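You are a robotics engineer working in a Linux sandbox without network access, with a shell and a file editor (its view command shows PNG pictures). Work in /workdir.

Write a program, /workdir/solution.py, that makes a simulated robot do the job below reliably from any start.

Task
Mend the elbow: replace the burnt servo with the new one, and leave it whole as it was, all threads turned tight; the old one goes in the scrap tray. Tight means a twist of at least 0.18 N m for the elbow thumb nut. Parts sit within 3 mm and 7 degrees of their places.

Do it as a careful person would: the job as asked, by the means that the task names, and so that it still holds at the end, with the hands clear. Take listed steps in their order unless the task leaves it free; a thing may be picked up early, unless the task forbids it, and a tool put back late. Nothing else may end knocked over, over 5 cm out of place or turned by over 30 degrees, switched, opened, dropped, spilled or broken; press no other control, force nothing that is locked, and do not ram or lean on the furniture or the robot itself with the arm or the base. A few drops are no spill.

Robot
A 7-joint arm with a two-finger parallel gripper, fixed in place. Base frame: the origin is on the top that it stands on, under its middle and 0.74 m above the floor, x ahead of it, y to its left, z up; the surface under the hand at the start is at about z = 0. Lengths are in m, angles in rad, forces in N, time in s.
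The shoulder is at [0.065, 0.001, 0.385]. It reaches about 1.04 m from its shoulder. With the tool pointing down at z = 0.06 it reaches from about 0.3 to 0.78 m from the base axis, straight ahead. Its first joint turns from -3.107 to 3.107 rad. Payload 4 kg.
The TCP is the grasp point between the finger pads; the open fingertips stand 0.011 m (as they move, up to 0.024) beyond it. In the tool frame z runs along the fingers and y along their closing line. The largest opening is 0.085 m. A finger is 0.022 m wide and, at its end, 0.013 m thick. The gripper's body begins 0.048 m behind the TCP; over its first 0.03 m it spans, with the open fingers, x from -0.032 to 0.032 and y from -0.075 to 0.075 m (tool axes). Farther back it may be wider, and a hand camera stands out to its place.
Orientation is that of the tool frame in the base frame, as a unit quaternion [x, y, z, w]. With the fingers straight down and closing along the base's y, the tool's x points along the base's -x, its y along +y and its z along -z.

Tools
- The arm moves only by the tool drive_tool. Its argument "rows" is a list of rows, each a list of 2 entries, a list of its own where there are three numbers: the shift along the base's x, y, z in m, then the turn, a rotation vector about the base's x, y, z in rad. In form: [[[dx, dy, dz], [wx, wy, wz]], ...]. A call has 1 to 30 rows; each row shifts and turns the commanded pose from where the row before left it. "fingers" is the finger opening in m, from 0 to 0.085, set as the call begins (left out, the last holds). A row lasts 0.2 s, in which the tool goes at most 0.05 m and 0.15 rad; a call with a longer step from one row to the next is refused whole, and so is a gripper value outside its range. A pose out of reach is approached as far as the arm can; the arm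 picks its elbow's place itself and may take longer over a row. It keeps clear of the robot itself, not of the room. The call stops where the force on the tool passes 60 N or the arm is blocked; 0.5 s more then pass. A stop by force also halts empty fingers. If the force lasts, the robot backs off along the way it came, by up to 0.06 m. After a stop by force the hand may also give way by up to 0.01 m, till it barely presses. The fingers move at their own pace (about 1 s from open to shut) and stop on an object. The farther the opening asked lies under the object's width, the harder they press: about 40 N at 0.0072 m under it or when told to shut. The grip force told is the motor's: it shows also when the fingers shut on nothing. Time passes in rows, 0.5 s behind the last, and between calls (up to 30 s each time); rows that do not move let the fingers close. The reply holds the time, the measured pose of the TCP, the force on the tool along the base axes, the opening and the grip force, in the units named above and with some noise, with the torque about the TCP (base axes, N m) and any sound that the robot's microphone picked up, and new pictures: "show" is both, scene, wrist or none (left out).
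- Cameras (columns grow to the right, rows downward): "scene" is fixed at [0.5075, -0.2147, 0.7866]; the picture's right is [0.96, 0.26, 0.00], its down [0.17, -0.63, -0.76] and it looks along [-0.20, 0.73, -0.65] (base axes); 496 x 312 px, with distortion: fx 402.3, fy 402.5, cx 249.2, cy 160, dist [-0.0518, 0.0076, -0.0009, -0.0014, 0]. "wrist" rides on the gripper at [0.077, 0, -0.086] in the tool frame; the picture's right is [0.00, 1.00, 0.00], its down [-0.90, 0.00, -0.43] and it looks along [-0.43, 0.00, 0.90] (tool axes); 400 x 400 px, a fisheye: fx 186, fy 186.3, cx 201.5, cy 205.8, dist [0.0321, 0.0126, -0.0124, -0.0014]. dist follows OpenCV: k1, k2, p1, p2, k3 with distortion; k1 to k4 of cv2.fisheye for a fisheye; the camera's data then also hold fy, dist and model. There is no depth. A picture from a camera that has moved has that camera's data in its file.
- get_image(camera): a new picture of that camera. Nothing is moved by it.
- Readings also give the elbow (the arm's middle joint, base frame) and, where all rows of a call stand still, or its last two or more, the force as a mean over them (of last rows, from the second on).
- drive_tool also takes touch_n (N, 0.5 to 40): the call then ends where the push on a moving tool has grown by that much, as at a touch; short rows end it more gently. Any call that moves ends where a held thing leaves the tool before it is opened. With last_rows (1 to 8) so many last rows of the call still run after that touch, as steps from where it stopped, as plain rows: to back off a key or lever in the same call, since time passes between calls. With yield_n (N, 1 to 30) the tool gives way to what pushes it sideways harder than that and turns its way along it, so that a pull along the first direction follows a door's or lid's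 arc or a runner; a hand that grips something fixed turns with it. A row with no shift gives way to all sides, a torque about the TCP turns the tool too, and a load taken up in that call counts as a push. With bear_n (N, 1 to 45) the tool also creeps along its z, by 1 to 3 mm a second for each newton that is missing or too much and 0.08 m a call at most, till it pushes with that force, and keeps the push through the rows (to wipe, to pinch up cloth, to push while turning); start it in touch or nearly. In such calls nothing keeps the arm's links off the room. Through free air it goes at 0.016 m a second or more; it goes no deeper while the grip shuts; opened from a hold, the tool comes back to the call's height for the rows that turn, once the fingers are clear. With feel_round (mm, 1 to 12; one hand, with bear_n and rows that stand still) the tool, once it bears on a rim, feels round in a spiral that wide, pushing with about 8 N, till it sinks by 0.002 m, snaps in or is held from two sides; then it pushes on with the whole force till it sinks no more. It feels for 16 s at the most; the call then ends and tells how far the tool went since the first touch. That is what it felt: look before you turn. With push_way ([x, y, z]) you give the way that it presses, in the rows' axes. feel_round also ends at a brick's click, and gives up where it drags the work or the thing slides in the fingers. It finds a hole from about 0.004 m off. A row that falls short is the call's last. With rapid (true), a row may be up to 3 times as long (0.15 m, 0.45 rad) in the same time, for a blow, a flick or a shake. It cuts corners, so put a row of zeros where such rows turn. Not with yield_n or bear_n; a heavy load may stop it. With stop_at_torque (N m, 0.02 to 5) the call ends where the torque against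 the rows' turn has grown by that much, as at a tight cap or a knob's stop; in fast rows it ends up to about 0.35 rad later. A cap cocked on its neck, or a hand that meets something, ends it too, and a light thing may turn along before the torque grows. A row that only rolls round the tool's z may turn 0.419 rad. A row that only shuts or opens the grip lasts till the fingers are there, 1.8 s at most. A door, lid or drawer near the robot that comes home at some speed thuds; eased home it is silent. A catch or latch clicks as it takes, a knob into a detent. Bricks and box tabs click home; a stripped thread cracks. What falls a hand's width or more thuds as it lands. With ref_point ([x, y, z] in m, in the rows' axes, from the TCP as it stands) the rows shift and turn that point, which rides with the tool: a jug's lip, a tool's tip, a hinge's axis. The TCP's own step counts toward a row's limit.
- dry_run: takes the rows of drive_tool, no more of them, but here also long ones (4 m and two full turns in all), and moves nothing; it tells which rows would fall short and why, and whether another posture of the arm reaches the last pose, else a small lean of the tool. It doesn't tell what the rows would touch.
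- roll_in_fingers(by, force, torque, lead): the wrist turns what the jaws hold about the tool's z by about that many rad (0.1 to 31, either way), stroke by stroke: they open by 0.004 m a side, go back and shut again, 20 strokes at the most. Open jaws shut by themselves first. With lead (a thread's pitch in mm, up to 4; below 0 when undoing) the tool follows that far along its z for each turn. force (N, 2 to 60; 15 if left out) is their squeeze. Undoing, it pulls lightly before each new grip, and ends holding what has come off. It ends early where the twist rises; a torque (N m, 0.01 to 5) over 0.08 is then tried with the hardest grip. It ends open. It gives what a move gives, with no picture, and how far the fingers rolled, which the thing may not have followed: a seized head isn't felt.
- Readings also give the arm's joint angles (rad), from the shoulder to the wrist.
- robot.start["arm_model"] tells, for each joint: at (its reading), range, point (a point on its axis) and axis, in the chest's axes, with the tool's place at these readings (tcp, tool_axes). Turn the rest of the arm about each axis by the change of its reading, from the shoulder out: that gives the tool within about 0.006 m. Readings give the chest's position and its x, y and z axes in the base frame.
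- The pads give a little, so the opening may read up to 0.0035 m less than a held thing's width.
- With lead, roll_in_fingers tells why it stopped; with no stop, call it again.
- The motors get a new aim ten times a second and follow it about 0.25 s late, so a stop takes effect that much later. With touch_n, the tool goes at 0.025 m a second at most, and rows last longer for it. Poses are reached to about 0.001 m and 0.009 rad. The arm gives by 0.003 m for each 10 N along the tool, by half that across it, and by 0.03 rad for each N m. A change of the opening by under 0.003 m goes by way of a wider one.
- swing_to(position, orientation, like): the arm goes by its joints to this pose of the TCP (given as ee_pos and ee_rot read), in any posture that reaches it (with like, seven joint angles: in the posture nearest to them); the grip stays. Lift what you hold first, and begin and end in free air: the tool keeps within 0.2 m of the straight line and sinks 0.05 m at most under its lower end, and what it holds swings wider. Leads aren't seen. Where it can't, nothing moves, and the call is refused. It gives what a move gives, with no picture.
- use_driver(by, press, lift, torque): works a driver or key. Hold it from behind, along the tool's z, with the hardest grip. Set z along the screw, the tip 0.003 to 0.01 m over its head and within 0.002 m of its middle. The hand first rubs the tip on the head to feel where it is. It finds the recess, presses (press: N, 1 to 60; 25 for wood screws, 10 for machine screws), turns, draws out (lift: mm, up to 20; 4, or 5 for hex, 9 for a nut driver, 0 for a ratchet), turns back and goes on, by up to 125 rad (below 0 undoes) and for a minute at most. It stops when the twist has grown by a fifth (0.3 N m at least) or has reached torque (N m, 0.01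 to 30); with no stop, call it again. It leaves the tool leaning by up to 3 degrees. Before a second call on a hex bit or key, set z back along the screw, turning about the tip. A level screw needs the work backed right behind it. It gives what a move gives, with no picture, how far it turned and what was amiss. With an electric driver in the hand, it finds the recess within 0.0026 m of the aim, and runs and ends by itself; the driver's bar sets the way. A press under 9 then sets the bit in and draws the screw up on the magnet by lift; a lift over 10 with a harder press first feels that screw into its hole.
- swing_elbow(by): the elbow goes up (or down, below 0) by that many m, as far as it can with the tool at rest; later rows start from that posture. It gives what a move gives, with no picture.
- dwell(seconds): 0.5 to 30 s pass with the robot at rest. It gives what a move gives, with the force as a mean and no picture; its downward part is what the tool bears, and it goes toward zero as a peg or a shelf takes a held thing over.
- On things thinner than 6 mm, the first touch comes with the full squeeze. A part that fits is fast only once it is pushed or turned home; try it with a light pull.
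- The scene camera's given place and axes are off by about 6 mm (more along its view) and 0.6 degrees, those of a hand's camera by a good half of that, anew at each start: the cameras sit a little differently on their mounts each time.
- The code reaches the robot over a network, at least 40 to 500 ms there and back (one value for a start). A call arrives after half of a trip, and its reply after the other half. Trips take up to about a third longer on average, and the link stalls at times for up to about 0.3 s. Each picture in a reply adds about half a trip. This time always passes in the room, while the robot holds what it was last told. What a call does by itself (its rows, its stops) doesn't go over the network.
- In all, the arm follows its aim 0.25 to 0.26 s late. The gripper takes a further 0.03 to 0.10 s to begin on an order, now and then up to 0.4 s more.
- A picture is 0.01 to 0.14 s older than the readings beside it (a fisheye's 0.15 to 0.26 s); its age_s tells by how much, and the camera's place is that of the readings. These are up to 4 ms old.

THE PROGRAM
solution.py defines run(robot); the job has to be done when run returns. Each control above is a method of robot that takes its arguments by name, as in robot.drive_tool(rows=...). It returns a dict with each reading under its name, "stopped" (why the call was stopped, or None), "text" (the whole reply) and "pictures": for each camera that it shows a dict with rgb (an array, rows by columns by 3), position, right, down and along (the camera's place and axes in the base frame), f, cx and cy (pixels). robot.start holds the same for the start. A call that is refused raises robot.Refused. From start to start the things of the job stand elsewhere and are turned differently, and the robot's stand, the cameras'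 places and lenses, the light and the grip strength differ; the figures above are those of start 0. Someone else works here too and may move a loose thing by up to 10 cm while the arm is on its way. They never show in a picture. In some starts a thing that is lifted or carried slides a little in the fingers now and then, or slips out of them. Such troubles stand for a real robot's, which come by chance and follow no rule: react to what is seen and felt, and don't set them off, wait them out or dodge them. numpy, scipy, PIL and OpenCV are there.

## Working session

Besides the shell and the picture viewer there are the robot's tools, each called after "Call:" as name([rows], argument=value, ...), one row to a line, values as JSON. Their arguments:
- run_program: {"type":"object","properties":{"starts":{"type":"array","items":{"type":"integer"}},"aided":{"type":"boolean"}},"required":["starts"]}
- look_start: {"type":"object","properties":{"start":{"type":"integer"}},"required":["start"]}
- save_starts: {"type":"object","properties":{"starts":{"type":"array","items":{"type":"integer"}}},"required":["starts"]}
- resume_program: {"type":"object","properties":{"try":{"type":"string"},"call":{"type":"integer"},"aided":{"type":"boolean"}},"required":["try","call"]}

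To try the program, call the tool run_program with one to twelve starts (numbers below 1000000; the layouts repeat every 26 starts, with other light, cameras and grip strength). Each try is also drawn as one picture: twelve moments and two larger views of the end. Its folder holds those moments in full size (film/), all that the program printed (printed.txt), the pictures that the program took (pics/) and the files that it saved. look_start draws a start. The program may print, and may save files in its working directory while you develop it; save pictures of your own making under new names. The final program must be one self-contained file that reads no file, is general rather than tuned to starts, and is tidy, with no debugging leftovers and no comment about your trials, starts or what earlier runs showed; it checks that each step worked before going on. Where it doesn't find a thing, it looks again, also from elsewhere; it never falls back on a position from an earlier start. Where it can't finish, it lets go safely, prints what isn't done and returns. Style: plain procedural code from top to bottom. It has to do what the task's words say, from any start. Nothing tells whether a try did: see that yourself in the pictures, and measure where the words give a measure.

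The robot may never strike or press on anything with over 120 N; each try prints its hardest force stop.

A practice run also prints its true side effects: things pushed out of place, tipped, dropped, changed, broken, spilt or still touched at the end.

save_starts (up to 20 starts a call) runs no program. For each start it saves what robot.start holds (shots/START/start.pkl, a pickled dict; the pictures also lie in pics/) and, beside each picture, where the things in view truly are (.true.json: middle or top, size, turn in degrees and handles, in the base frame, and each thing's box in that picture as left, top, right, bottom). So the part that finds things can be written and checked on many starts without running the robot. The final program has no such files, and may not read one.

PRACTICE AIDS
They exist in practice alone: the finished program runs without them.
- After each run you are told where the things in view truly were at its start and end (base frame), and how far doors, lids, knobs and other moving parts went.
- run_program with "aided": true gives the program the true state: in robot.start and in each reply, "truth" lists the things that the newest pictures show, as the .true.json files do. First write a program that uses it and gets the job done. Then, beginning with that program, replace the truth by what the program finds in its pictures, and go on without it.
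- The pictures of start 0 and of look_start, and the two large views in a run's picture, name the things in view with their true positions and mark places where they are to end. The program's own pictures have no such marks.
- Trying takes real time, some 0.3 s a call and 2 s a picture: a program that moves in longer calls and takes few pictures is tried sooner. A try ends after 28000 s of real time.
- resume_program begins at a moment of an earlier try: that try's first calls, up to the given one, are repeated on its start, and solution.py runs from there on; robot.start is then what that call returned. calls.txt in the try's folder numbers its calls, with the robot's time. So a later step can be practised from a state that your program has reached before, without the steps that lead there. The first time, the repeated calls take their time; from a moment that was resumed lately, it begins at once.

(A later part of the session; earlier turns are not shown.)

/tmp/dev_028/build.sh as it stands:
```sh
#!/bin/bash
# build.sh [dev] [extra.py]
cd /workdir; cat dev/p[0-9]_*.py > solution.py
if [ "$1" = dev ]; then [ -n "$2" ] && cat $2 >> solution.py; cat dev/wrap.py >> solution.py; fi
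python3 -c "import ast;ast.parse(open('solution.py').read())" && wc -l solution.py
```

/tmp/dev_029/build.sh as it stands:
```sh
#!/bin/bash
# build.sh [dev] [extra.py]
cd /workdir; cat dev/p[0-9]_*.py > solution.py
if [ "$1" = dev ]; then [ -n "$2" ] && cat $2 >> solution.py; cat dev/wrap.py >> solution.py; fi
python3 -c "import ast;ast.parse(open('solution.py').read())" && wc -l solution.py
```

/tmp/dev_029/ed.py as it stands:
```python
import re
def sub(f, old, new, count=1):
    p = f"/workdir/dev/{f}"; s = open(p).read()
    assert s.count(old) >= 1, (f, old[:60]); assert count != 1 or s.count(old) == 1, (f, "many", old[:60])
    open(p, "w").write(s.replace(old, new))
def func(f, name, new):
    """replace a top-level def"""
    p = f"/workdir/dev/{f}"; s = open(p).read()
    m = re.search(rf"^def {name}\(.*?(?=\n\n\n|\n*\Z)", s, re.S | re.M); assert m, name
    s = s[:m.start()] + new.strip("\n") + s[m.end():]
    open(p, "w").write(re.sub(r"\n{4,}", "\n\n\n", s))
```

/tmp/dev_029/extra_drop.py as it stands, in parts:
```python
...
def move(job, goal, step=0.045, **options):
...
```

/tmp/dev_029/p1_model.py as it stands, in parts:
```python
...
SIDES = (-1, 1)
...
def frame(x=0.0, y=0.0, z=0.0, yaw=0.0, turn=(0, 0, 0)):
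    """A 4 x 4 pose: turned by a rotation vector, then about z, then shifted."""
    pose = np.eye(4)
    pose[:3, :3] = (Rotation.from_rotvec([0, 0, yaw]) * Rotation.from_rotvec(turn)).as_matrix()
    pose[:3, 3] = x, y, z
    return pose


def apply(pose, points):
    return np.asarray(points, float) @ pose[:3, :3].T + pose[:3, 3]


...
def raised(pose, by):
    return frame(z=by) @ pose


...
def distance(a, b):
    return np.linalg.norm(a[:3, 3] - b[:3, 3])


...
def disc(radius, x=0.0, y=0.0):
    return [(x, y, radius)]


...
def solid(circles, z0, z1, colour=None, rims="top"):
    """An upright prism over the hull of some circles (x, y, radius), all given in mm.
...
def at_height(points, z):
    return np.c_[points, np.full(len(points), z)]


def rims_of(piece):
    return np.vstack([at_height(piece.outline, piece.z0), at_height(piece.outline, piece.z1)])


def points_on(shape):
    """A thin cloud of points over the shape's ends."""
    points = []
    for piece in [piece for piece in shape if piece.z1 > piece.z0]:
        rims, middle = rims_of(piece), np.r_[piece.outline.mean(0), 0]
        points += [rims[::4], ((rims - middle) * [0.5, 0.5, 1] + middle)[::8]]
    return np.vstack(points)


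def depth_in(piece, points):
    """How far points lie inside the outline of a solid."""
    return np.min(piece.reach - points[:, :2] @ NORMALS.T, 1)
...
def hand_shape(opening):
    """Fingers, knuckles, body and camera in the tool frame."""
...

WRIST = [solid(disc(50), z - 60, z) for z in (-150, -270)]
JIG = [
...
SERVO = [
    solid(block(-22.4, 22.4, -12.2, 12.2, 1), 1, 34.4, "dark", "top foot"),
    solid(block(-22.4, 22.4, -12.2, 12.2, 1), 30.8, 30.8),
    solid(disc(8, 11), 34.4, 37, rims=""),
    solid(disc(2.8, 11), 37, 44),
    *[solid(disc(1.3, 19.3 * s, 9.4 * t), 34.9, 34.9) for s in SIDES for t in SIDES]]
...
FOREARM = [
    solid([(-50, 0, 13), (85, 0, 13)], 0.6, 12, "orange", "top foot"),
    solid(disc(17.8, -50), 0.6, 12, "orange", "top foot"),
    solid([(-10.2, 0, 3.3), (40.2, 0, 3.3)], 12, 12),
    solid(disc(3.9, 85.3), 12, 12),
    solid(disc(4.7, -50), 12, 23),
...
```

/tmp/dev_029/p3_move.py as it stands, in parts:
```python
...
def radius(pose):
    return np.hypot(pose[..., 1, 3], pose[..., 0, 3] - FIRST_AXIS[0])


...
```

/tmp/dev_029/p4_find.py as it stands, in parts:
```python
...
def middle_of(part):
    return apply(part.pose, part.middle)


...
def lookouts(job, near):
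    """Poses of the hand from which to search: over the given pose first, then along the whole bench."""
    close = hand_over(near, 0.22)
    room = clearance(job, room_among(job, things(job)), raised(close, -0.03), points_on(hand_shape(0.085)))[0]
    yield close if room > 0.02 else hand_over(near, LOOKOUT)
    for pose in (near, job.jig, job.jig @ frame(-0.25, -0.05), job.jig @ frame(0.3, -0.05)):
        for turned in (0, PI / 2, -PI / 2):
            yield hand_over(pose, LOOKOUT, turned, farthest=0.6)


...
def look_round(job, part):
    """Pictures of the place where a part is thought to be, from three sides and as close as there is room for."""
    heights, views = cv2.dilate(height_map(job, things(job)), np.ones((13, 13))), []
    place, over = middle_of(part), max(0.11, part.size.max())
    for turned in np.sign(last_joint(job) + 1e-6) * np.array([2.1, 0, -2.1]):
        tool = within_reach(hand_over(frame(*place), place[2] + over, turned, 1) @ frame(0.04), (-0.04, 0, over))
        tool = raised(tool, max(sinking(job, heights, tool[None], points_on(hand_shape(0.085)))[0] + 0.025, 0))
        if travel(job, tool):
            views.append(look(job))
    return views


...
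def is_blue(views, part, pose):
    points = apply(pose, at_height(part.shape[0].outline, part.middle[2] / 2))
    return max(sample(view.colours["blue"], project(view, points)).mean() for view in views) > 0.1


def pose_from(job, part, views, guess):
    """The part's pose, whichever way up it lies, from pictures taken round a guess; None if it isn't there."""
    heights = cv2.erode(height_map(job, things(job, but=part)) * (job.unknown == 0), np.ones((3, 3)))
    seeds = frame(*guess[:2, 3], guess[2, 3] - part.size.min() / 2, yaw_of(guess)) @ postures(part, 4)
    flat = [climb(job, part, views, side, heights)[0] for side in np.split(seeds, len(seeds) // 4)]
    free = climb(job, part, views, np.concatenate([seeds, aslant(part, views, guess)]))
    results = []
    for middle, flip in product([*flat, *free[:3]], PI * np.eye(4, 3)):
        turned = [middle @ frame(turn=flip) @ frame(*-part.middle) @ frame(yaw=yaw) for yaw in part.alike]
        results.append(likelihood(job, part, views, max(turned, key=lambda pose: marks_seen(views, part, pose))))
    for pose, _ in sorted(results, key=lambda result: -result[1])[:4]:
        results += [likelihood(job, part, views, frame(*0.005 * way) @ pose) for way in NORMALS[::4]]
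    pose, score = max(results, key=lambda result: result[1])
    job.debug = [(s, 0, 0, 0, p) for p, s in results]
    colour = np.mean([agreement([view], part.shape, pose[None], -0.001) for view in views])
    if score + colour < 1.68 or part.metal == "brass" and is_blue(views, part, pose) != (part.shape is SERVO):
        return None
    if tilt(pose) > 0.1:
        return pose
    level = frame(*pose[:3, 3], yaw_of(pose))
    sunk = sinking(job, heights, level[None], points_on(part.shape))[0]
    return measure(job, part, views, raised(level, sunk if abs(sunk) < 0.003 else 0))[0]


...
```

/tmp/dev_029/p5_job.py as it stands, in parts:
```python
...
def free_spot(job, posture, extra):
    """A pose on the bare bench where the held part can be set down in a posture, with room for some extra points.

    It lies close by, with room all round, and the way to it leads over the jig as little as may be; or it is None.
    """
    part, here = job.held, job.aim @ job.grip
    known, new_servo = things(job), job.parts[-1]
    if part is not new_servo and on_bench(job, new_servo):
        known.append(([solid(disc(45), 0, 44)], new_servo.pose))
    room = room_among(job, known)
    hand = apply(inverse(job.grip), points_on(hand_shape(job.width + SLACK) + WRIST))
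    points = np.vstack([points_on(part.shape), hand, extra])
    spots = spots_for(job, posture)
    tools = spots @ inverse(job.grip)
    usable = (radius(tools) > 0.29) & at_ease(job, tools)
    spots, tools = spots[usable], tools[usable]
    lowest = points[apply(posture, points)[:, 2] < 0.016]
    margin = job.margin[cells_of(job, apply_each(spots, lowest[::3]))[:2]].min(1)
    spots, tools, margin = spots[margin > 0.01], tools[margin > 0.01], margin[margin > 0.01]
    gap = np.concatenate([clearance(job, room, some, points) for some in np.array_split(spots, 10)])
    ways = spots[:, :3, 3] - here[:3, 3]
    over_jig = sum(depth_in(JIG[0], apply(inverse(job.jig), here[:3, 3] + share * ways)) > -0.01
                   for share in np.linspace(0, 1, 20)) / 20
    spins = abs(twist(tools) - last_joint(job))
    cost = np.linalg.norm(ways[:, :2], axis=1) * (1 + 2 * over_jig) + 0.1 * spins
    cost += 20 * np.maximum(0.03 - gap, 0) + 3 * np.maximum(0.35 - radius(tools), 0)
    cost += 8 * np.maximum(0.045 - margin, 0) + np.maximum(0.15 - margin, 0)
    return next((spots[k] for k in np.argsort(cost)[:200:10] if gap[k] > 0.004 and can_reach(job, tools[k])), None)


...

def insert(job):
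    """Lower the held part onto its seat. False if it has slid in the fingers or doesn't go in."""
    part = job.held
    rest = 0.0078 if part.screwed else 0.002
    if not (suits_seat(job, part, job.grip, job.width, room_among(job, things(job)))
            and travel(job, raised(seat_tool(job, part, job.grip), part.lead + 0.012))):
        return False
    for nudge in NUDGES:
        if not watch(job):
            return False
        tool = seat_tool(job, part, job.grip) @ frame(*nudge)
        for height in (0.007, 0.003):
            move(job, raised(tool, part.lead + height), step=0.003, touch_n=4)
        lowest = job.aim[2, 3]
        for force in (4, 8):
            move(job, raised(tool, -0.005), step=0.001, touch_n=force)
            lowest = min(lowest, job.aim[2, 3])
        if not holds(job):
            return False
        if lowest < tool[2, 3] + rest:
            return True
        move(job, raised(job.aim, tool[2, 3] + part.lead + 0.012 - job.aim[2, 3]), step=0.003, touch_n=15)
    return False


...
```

```bash
cd /workdir; cat dev/evalinsp.py; echo ----; cat dev/drops.py; echo ----; cat dev/span.py; echo ---; cat dev/odd.py; echo ---; cat /tmp/list.py; echo ---; cat /tmp/c3.py
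```

```text
"""evalinsp.py PREFIX [indices]: redo the logged inspections offline"""
exec(open('dev/all.py').read()); exec(open('dev/insp.py').read()); exec(open('dev/photos.py').read())
from multiprocessing import Pool
cv2.setNumThreads(1)
if sys.argv[1] == "024":
    I = [(run, name, cs[1:], frame(*np.array(t['centre']) + [0.004, -0.003, 0.003], 1.0), "") for run, name, cs, t in photo_sets()]
else: I = inspections(sys.argv[1])
def one(k):
    run, name, cs, g, s = I[k]
    if not cs: return "", None
    job = job_at(run, cs[0])[0]; part = next(p for p in job.parts if p.name == name); views = [job_at(run, c)[2] for c in cs]
    t0 = time.time(); pose = pose_from(job, part, views, g); dt = time.time() - t0
    R = sorted(job.debug, key=lambda r: -r[0]); p = R[0][4]; likelihood(job, part, views, p)
    rival = next((r for r in R if p[:3, 2] @ r[4][:3, 2] < 0.8), R[-1])
    box = {"nut": (0,0,.0075), "servo": (0,0,.022), "horn": (0,0,.01), "forearm": (.015,0,.012), "bridge": (0,0,.005)}[name.split()[-1]]
    t = truth_near(run, cs, name, g[:3, 3]); there = t is not None and np.linalg.norm(g[:2, 3] - t['centre'][:2]) < 0.03
    e = np.linalg.norm(apply(p, box) - t['centre']) * 1000 if there else -1; tl = np.degrees(tilt(p))
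    dtl = abs(tl - t['tilt']) if there else 0
    if there and name == "bridge": dtl = min(dtl, abs(180 - tl - t['tilt']))
    good = (pose is not None) == there and (not there or e < 4 and dtl < 9)
    col = np.mean([agreement([v], part.shape, p[None], -0.001) for v in views]); right = there and e < 4 and dtl < 9
    open("/tmp/stats.txt", "a").write("%s %d %s %d %d %.2f %.2f %.2f %.2f\n" % (sys.argv[1], k, name.replace(" ", "_"), there, right, R[0][0], col, job.last[0], marks_seen(views, part, p)))
    line = "%d %s %s %s %s tilt %.0f/%s err %.1f score %.2f rival %.2f | share %.2f col %.2f afloat %.1f sunk %.1f %.0fs" % (k, "  " if good else "!!", run[-3:], name, "found" if pose is not None else "none", tl, t['tilt'] if there else "-", e, R[0][0], rival[0], *job.last, dt)
    half = 90 if name in ('bridge', 'forearm') else 40
    return line, [overlay(v, [(part.in_full, p)], apply(p, part.middle), half, 240) for v in (views * 3)[:3]]
ks = [int(a) for a in sys.argv[2:]] or range(len(I))
with Pool(2) as pool: out = pool.map(one, ks)
open("/tmp/evalinsp.txt", "w").write("\n".join(l for l, _ in out) + "\n")
for l, _ in out:
    if "!!" in l or len(sys.argv) > 2: print(l)
sc = lambda w: sorted(float(l.split("score ")[1].split()[0]) for l, _ in out if l and ("/- " in l) == w)
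print("there", sc(False)[:8], "not there", sc(True)[-8:], len(out))
if len(sys.argv) > 2: sheet([im for _, ims in out for im in ims], 6)
----
"""drops.py RUNPREFIX [width]: the story of each loss"""
import sys, re, glob
W = int(sys.argv[2]) if len(sys.argv) > 2 else 200
for d in sorted(glob.glob(f"/workdir/runs/{sys.argv[1]}*")):
    print("=====", d.split("/")[-1]); last = ""; prev = ""; press = False; out = []
    for l in open(d + "/log.txt"):
        s = l.strip()
        if s.startswith("#"): last = s.split()[0]
        show = s.startswith(("DROP", "FAILED", "< pose_from", "> drag", "Traceback")) or "RuntimeError" in s and s != prev or "left the tool" in s
        show |= "STOP" in s and not any(k in s for k in ("force on the tool changed", "come off", "rose to the torque")) or "hardest press" in s and not press or "out of reach" in s and "swing" not in s
        press |= "hardest press" in s; prev = s
        if show:
            t = re.sub(r" guess.*| t\d+\.\d(?=\))|\.\d(?=[ )])| y-45\b| y180\b|, 0.0, 0.0, 0.0|\[\[|\]\]|< pose_from |< Runtime|drive |F \[[^]]*\]|stopped in |approached as far as the arm can", "", s)[:W]
            if "None" in t and out and "None" in out[-1]: out[-1] += "+"
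            else: out.append(("" if s.startswith("#") else last + " ") + t)
    print("\n".join(out))
----
"""span.py RUN FROM TO [width]: a stretch of a log"""
import sys, re
a, b = int(sys.argv[2]), int(sys.argv[3]); W = int(sys.argv[4]) if len(sys.argv) > 4 else 170; n = 0
for l in open(f"/workdir/runs/{sys.argv[1]}/log.txt"):
    s = l.strip()
    if s.startswith("#"): n = int(s.split()[0][1:])
    if a <= n <= b and " swing " not in s:
        print(re.sub(r"np.float64|shares.*| guess.*|mean force.*|drive |'|STOP stopped in row|the force on the tool changed.*|F \[-?[01]\.\d, -?[01]\.\d, -?[01]\.\d\] ", "", s)[:W])
---
"""odd.py RUNPREFIX : unusual events in the logs"""
import sys, re, glob
for d in sorted(glob.glob(f"/workdir/runs/{sys.argv[1]}*")):
    L = open(d + "/log.txt").read().split("\n"); print("=====", d.split("/")[-1]); step = ""; last = ""; shown = None; n = 0
    for l in L:
        s = l.strip()
        if l.startswith("> "): step = s; 
        if s.startswith("#"): last = s.split()[0]
        if s.startswith("> insert"): n = 0
        if s.startswith("< watch") : n += 1
        odd = (" False" in s and s.startswith("<")) or s.startswith(("> find", "> note_loss", "Traceback", "< find")) or "Error" in s or (s.startswith("> put_down") and "put_on" in step)
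        odd |= s.startswith("< search") and "survey" not in step and "scrap" not in step
        odd |= "STOP" in s and not any(k in s for k in ("force on the tool changed", "come off", "rose to the torque"))
        odd |= bool(re.search("sound|thud|crack|click|heard", s))
        odd |= s.startswith("< insert True") and n > 1
        odd |= "STOP" in s and "'touch_n': 15" in s
        if s.startswith("#") and " F [" in s:
            F = [float(x) for x in s.split(" F [")[1].split("]")[0].split(",")]
            odd |= max(map(abs, F)) > 12
        if odd:
            if shown != step: print(step); shown = step
            print("   ", last if not s.startswith("#") else "", s[:int(sys.argv[2]) if len(sys.argv) > 2 else 210])
---
exec(open('dev/all.py').read()); exec(open('dev/insp.py').read())
for k, (run, name, cs, g, s) in enumerate(inspections(sys.argv[1])):
    t = truth_near(run, cs, name, g[:3, 3]) if cs else None
    if t is not None and np.linalg.norm(g[:2, 3] - t['centre'][:2]) < 0.03 and " None" in s[:40]: print(k, run[-3:], name, cs, np.round((g[:3, 3] - t['centre']) * 1000))
---
"""offline: for each found fallen part in the logs, the grip / set-down / drag that would be chosen"""
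exec(open('dev/all.py').read()); exec(open('dev/insp.py').read())
class R:
    def dry_run(s, rows): assert len(rows) <= 30, len(rows); return {"text": ""}
seen = set()
for d in sorted(glob.glob(f"runs/{sys.argv[1]}*")):
    run = d[5:]; L = open(d + "/log.txt").read().split("\n"); last = None
    for i, l in enumerate(L):
        s = l.strip()
        if s.startswith("#") and "'show'" in s: last = int(s.split()[0][1:])
        if s.startswith("< pose_from") and " None" not in s[:40]:
            name = re.match(r"< pose_from (.*?) \(", s)[1]
            if int(re.search(r"tilt (\d+)", s)[1]) < 6: continue
            key = (run, name, tuple(np.round(np.array([float(x) for x in re.search(r"\((\S+) (\S+) ", s).groups()]) / 20)))
            if key in seen: continue
            seen.add(key)
            k, I = None, inspections(run)
            _, _, cs, g, _ = next(x for x in I if x[4] == s)
            job = job_at(run, cs[-1])[0]; part = next(p for p in job.parts if p.name == name); job.robot = R(); job.margin = depth_inside((job.margin > 0) & OFF_THE_WALL)
            f = f"/tmp/pose_{run}_{last}.pkl"
            if not os.path.exists(f): pickle.dump(pose_from(job, part, [job_at(run, c)[2] for c in cs], g), open(f, "wb"))
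            part.pose = load(f)
            if part.pose is None: print(run, last, name, "lost"); continue
            t0 = time.time(); o = sorted(fallen_grips(job, part), key=lambda o: o[0])
            print(run[-3:], last, name, np.round(apply(inverse(job.jig), middle_of(part)) * 1000), "tilt %.0f r %.2f" % (np.degrees(tilt(part.pose)), radius(part.pose)), len(o), "%.1fs" % (time.time() - t0), end=" ")
            if not o:
                def travel(job, tool): print("drag lean %.0f" % (180 - np.degrees(tilt(tool))), np.round(apply(inverse(job.jig), tool[:3, 3]) * 1000), end=" "); return False
                def set_fingers(*a): pass
                sh = way_out(job, part); print("by", np.round(job.jig[:3, :3].T @ sh[:3, 3] * 1000), end=" ")
                try: drag(job, part, sh)
                except RuntimeError: print("%.1fs" % (time.time() - t0))
                continue
            _, job.grip, job.width, _ = o[0]; tool = part.pose @ inverse(job.grip); can_reach(job, tool); job.aim = tool; job.held = part; job.reply["joint angles"][6] = twist(tool)
            print("pick lean %.0f w %.0f twist %.1f" % (180 - np.degrees(tilt(tool)), job.width * 1000, twist(tool)), end=" "); t0 = time.time()
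            try:
                if part.shape is BURNT_SERVO: T = tray_tool(job); s = T @ job.grip
                else: s, _ = place_for(job); T = s @ inverse(job.grip)
                print("left %.0f set lean %.0f twist %.1f r %.2f way %.2f %.1fs" % (np.degrees(tilt(s)), 180 - np.degrees(tilt(T)), twist(T), radius(T), distance(T, tool), time.time() - t0))
            except RuntimeError as e: print(e)
```

```bash
cd /workdir; grep -v "^_BLOB" dev/extra.py | cut -c1-200; echo ------; cat dev/extra_drop.py | cut -c1-200; echo; cat dev/all.py | cut -c1-200; cat dev/insp.py | cut -c1-200
```

```text
def resumed(robot, n=417):
    import pickle, zlib, base64
    st = pickle.loads(zlib.decompress(base64.b64decode(_BLOB)))
    job = SimpleNamespace(robot=robot, parts=new_parts(), mount=st["mount"], jig=st["jig"], tray=st["tray"], held=None, blocked=[], tried=[], grip=st["grip"],
                          margin=st["margin"].astype(float), unknown=st["unknown"].astype(float).round(3))
    for p in job.parts:
        p.pose = st["poses"][p.name]
        if p.name == st["held"]: job.held = p
    take_reply(job, robot.start)
    job.width = st.get("width") or robot.start["gripper_width"]
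    _L.job, _L.n = job, n
    return job
def tell(job, what):
    job.reply = r = job.robot.drive_tool(rows=[STILL] * 2, show="wrist")
    ts = [t for t in r["truth"] if "nut" in t["name"]]
    t = min(ts, key=lambda t: np.linalg.norm(np.array(t["centre"]) - r["ee_pos"]), default=None)
    print(what, _rel(tool_pose(r)), r["contact_force"], t and (np.round((apply(inverse(job.jig), t["centre"]) - [0, 0, 0.0075]) * 1000, 1).tolist(), t["tilt"]))
def run(robot):
    job = resumed(robot); job.held = None
    home = frame(*apply(job.jig, [0.001, -0.0505, 0.135])) @ frame(*-job.aim[:3, 3]) @ plumb(job.aim)
    for ox, oy in ((0, 0), (0, 1), (0, 2.5), (0, -1), (0, -2), (0, -3), (2.5, 0), (-2.5, 0), (1, 0), (-1, 0), (0, 0)):
        for k in range(3):
            if move(job, at_level(job.aim, home[2, 3]), step=0.003, touch_n=15): break
            print("   stuck", job.reply["contact_force"])
        base = home.copy(); base[:3, 3] += job.jig[:3, :3] @ [ox / 1000, oy / 1000, 0]
        move(job, base, step=0.003); move(job, base, step=0.003)
        for force in (4, 8): move(job, raised(base, -0.018), step=0.001, touch_n=force)
        tell(job, "== %s %s" % (ox, oy)); mid = job.aim; out = []
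        for side in (1, -1):
            free = move(job, mid @ frame(y=0.003 * side), step=0.001, touch_n=4)
            out.append((free, round((inverse(mid) @ tool_pose(job.reply))[1, 3] * 1000, 1), job.reply["contact_force"]))
        move(job, mid, step=0.001); print("   ", out)
------
# practice only: now and then open the fingers in the middle of a carry, to exercise the recovery
_move, _D = move, SimpleNamespace(rng=None, count={})
def move(job, goal, step=0.045, **options):
    if job.held and not options and holds(job) and job.aim[2, 3] > 0.085:
        _D.rng = _D.rng or np.random.default_rng(int(abs(job.jig[0, 3]) * 1e8))
        name = job.held.name
        chance = (0.12 if job.held.screwed else 0.5 if "servo" in name else 0.25) * 0.3 ** _D.count.get(name, 0)
        if _D.rng.random() < chance and sum(_D.count.values()) < 5:
            _D.count[name] = _D.count.get(name, 0) + 1
            rows = rows_along(path(job.aim, within_reach(goal, job.grip[:3, 3]), last_joint(job), step))
            k = _D.rng.integers(0, min(len(rows), 29) + 1)
            _log("DROP", name)
            if k: job.robot.drive_tool(rows=rows[:k])
            job.robot.drive_tool(rows=(rows[k:k + 2] + [STILL])[:2], fingers=min(job.width + 0.02, 0.085))
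            take_reply(job, job.robot.drive_tool(rows=[STILL], fingers=0))
            return False
    return _move(job, goal, step, **options)

import glob as _g
for _f in sorted(_g.glob('/workdir/dev/p[0-9]_*.py')) + ['/workdir/dev/tools.py']: exec(compile(open(_f).read(), _f, 'exec'))
import re, ast
def inspections(prefix):
    """(run, part name, calls of the views, guess, logged line)"""
    out = []
    for d in sorted(glob.glob(f"runs/{prefix}*")):
        cs = []
        for l in open(d + "/log.txt"):
            s = l.strip()
            if s.startswith("> look_round"): cs = []
            elif "'show'" in s and s.startswith("#"): cs.append(int(s.split()[0][1:]))
            elif s.startswith("< pose_from"):
                name = re.match(r"< pose_from (.*?) (\(|None)", s)[1]
                out.append((d.split("/")[-1], name, list(cs), np.r_[ast.literal_eval(s.split("guess ")[1]), [[0, 0, 0, 1]]], s))
    return out
def truth_near(run, cs, name, at):
    key = "nut" if "nut" in name else name
    ts = [t for c in cs for t in load(f"runs/{run}/c{c:03d}.pkl").get("truth", []) if key in t["name"] and "centre" in t]
    return min(ts, key=lambda t: np.linalg.norm(np.array(t["centre"]) - at), default=None)
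```

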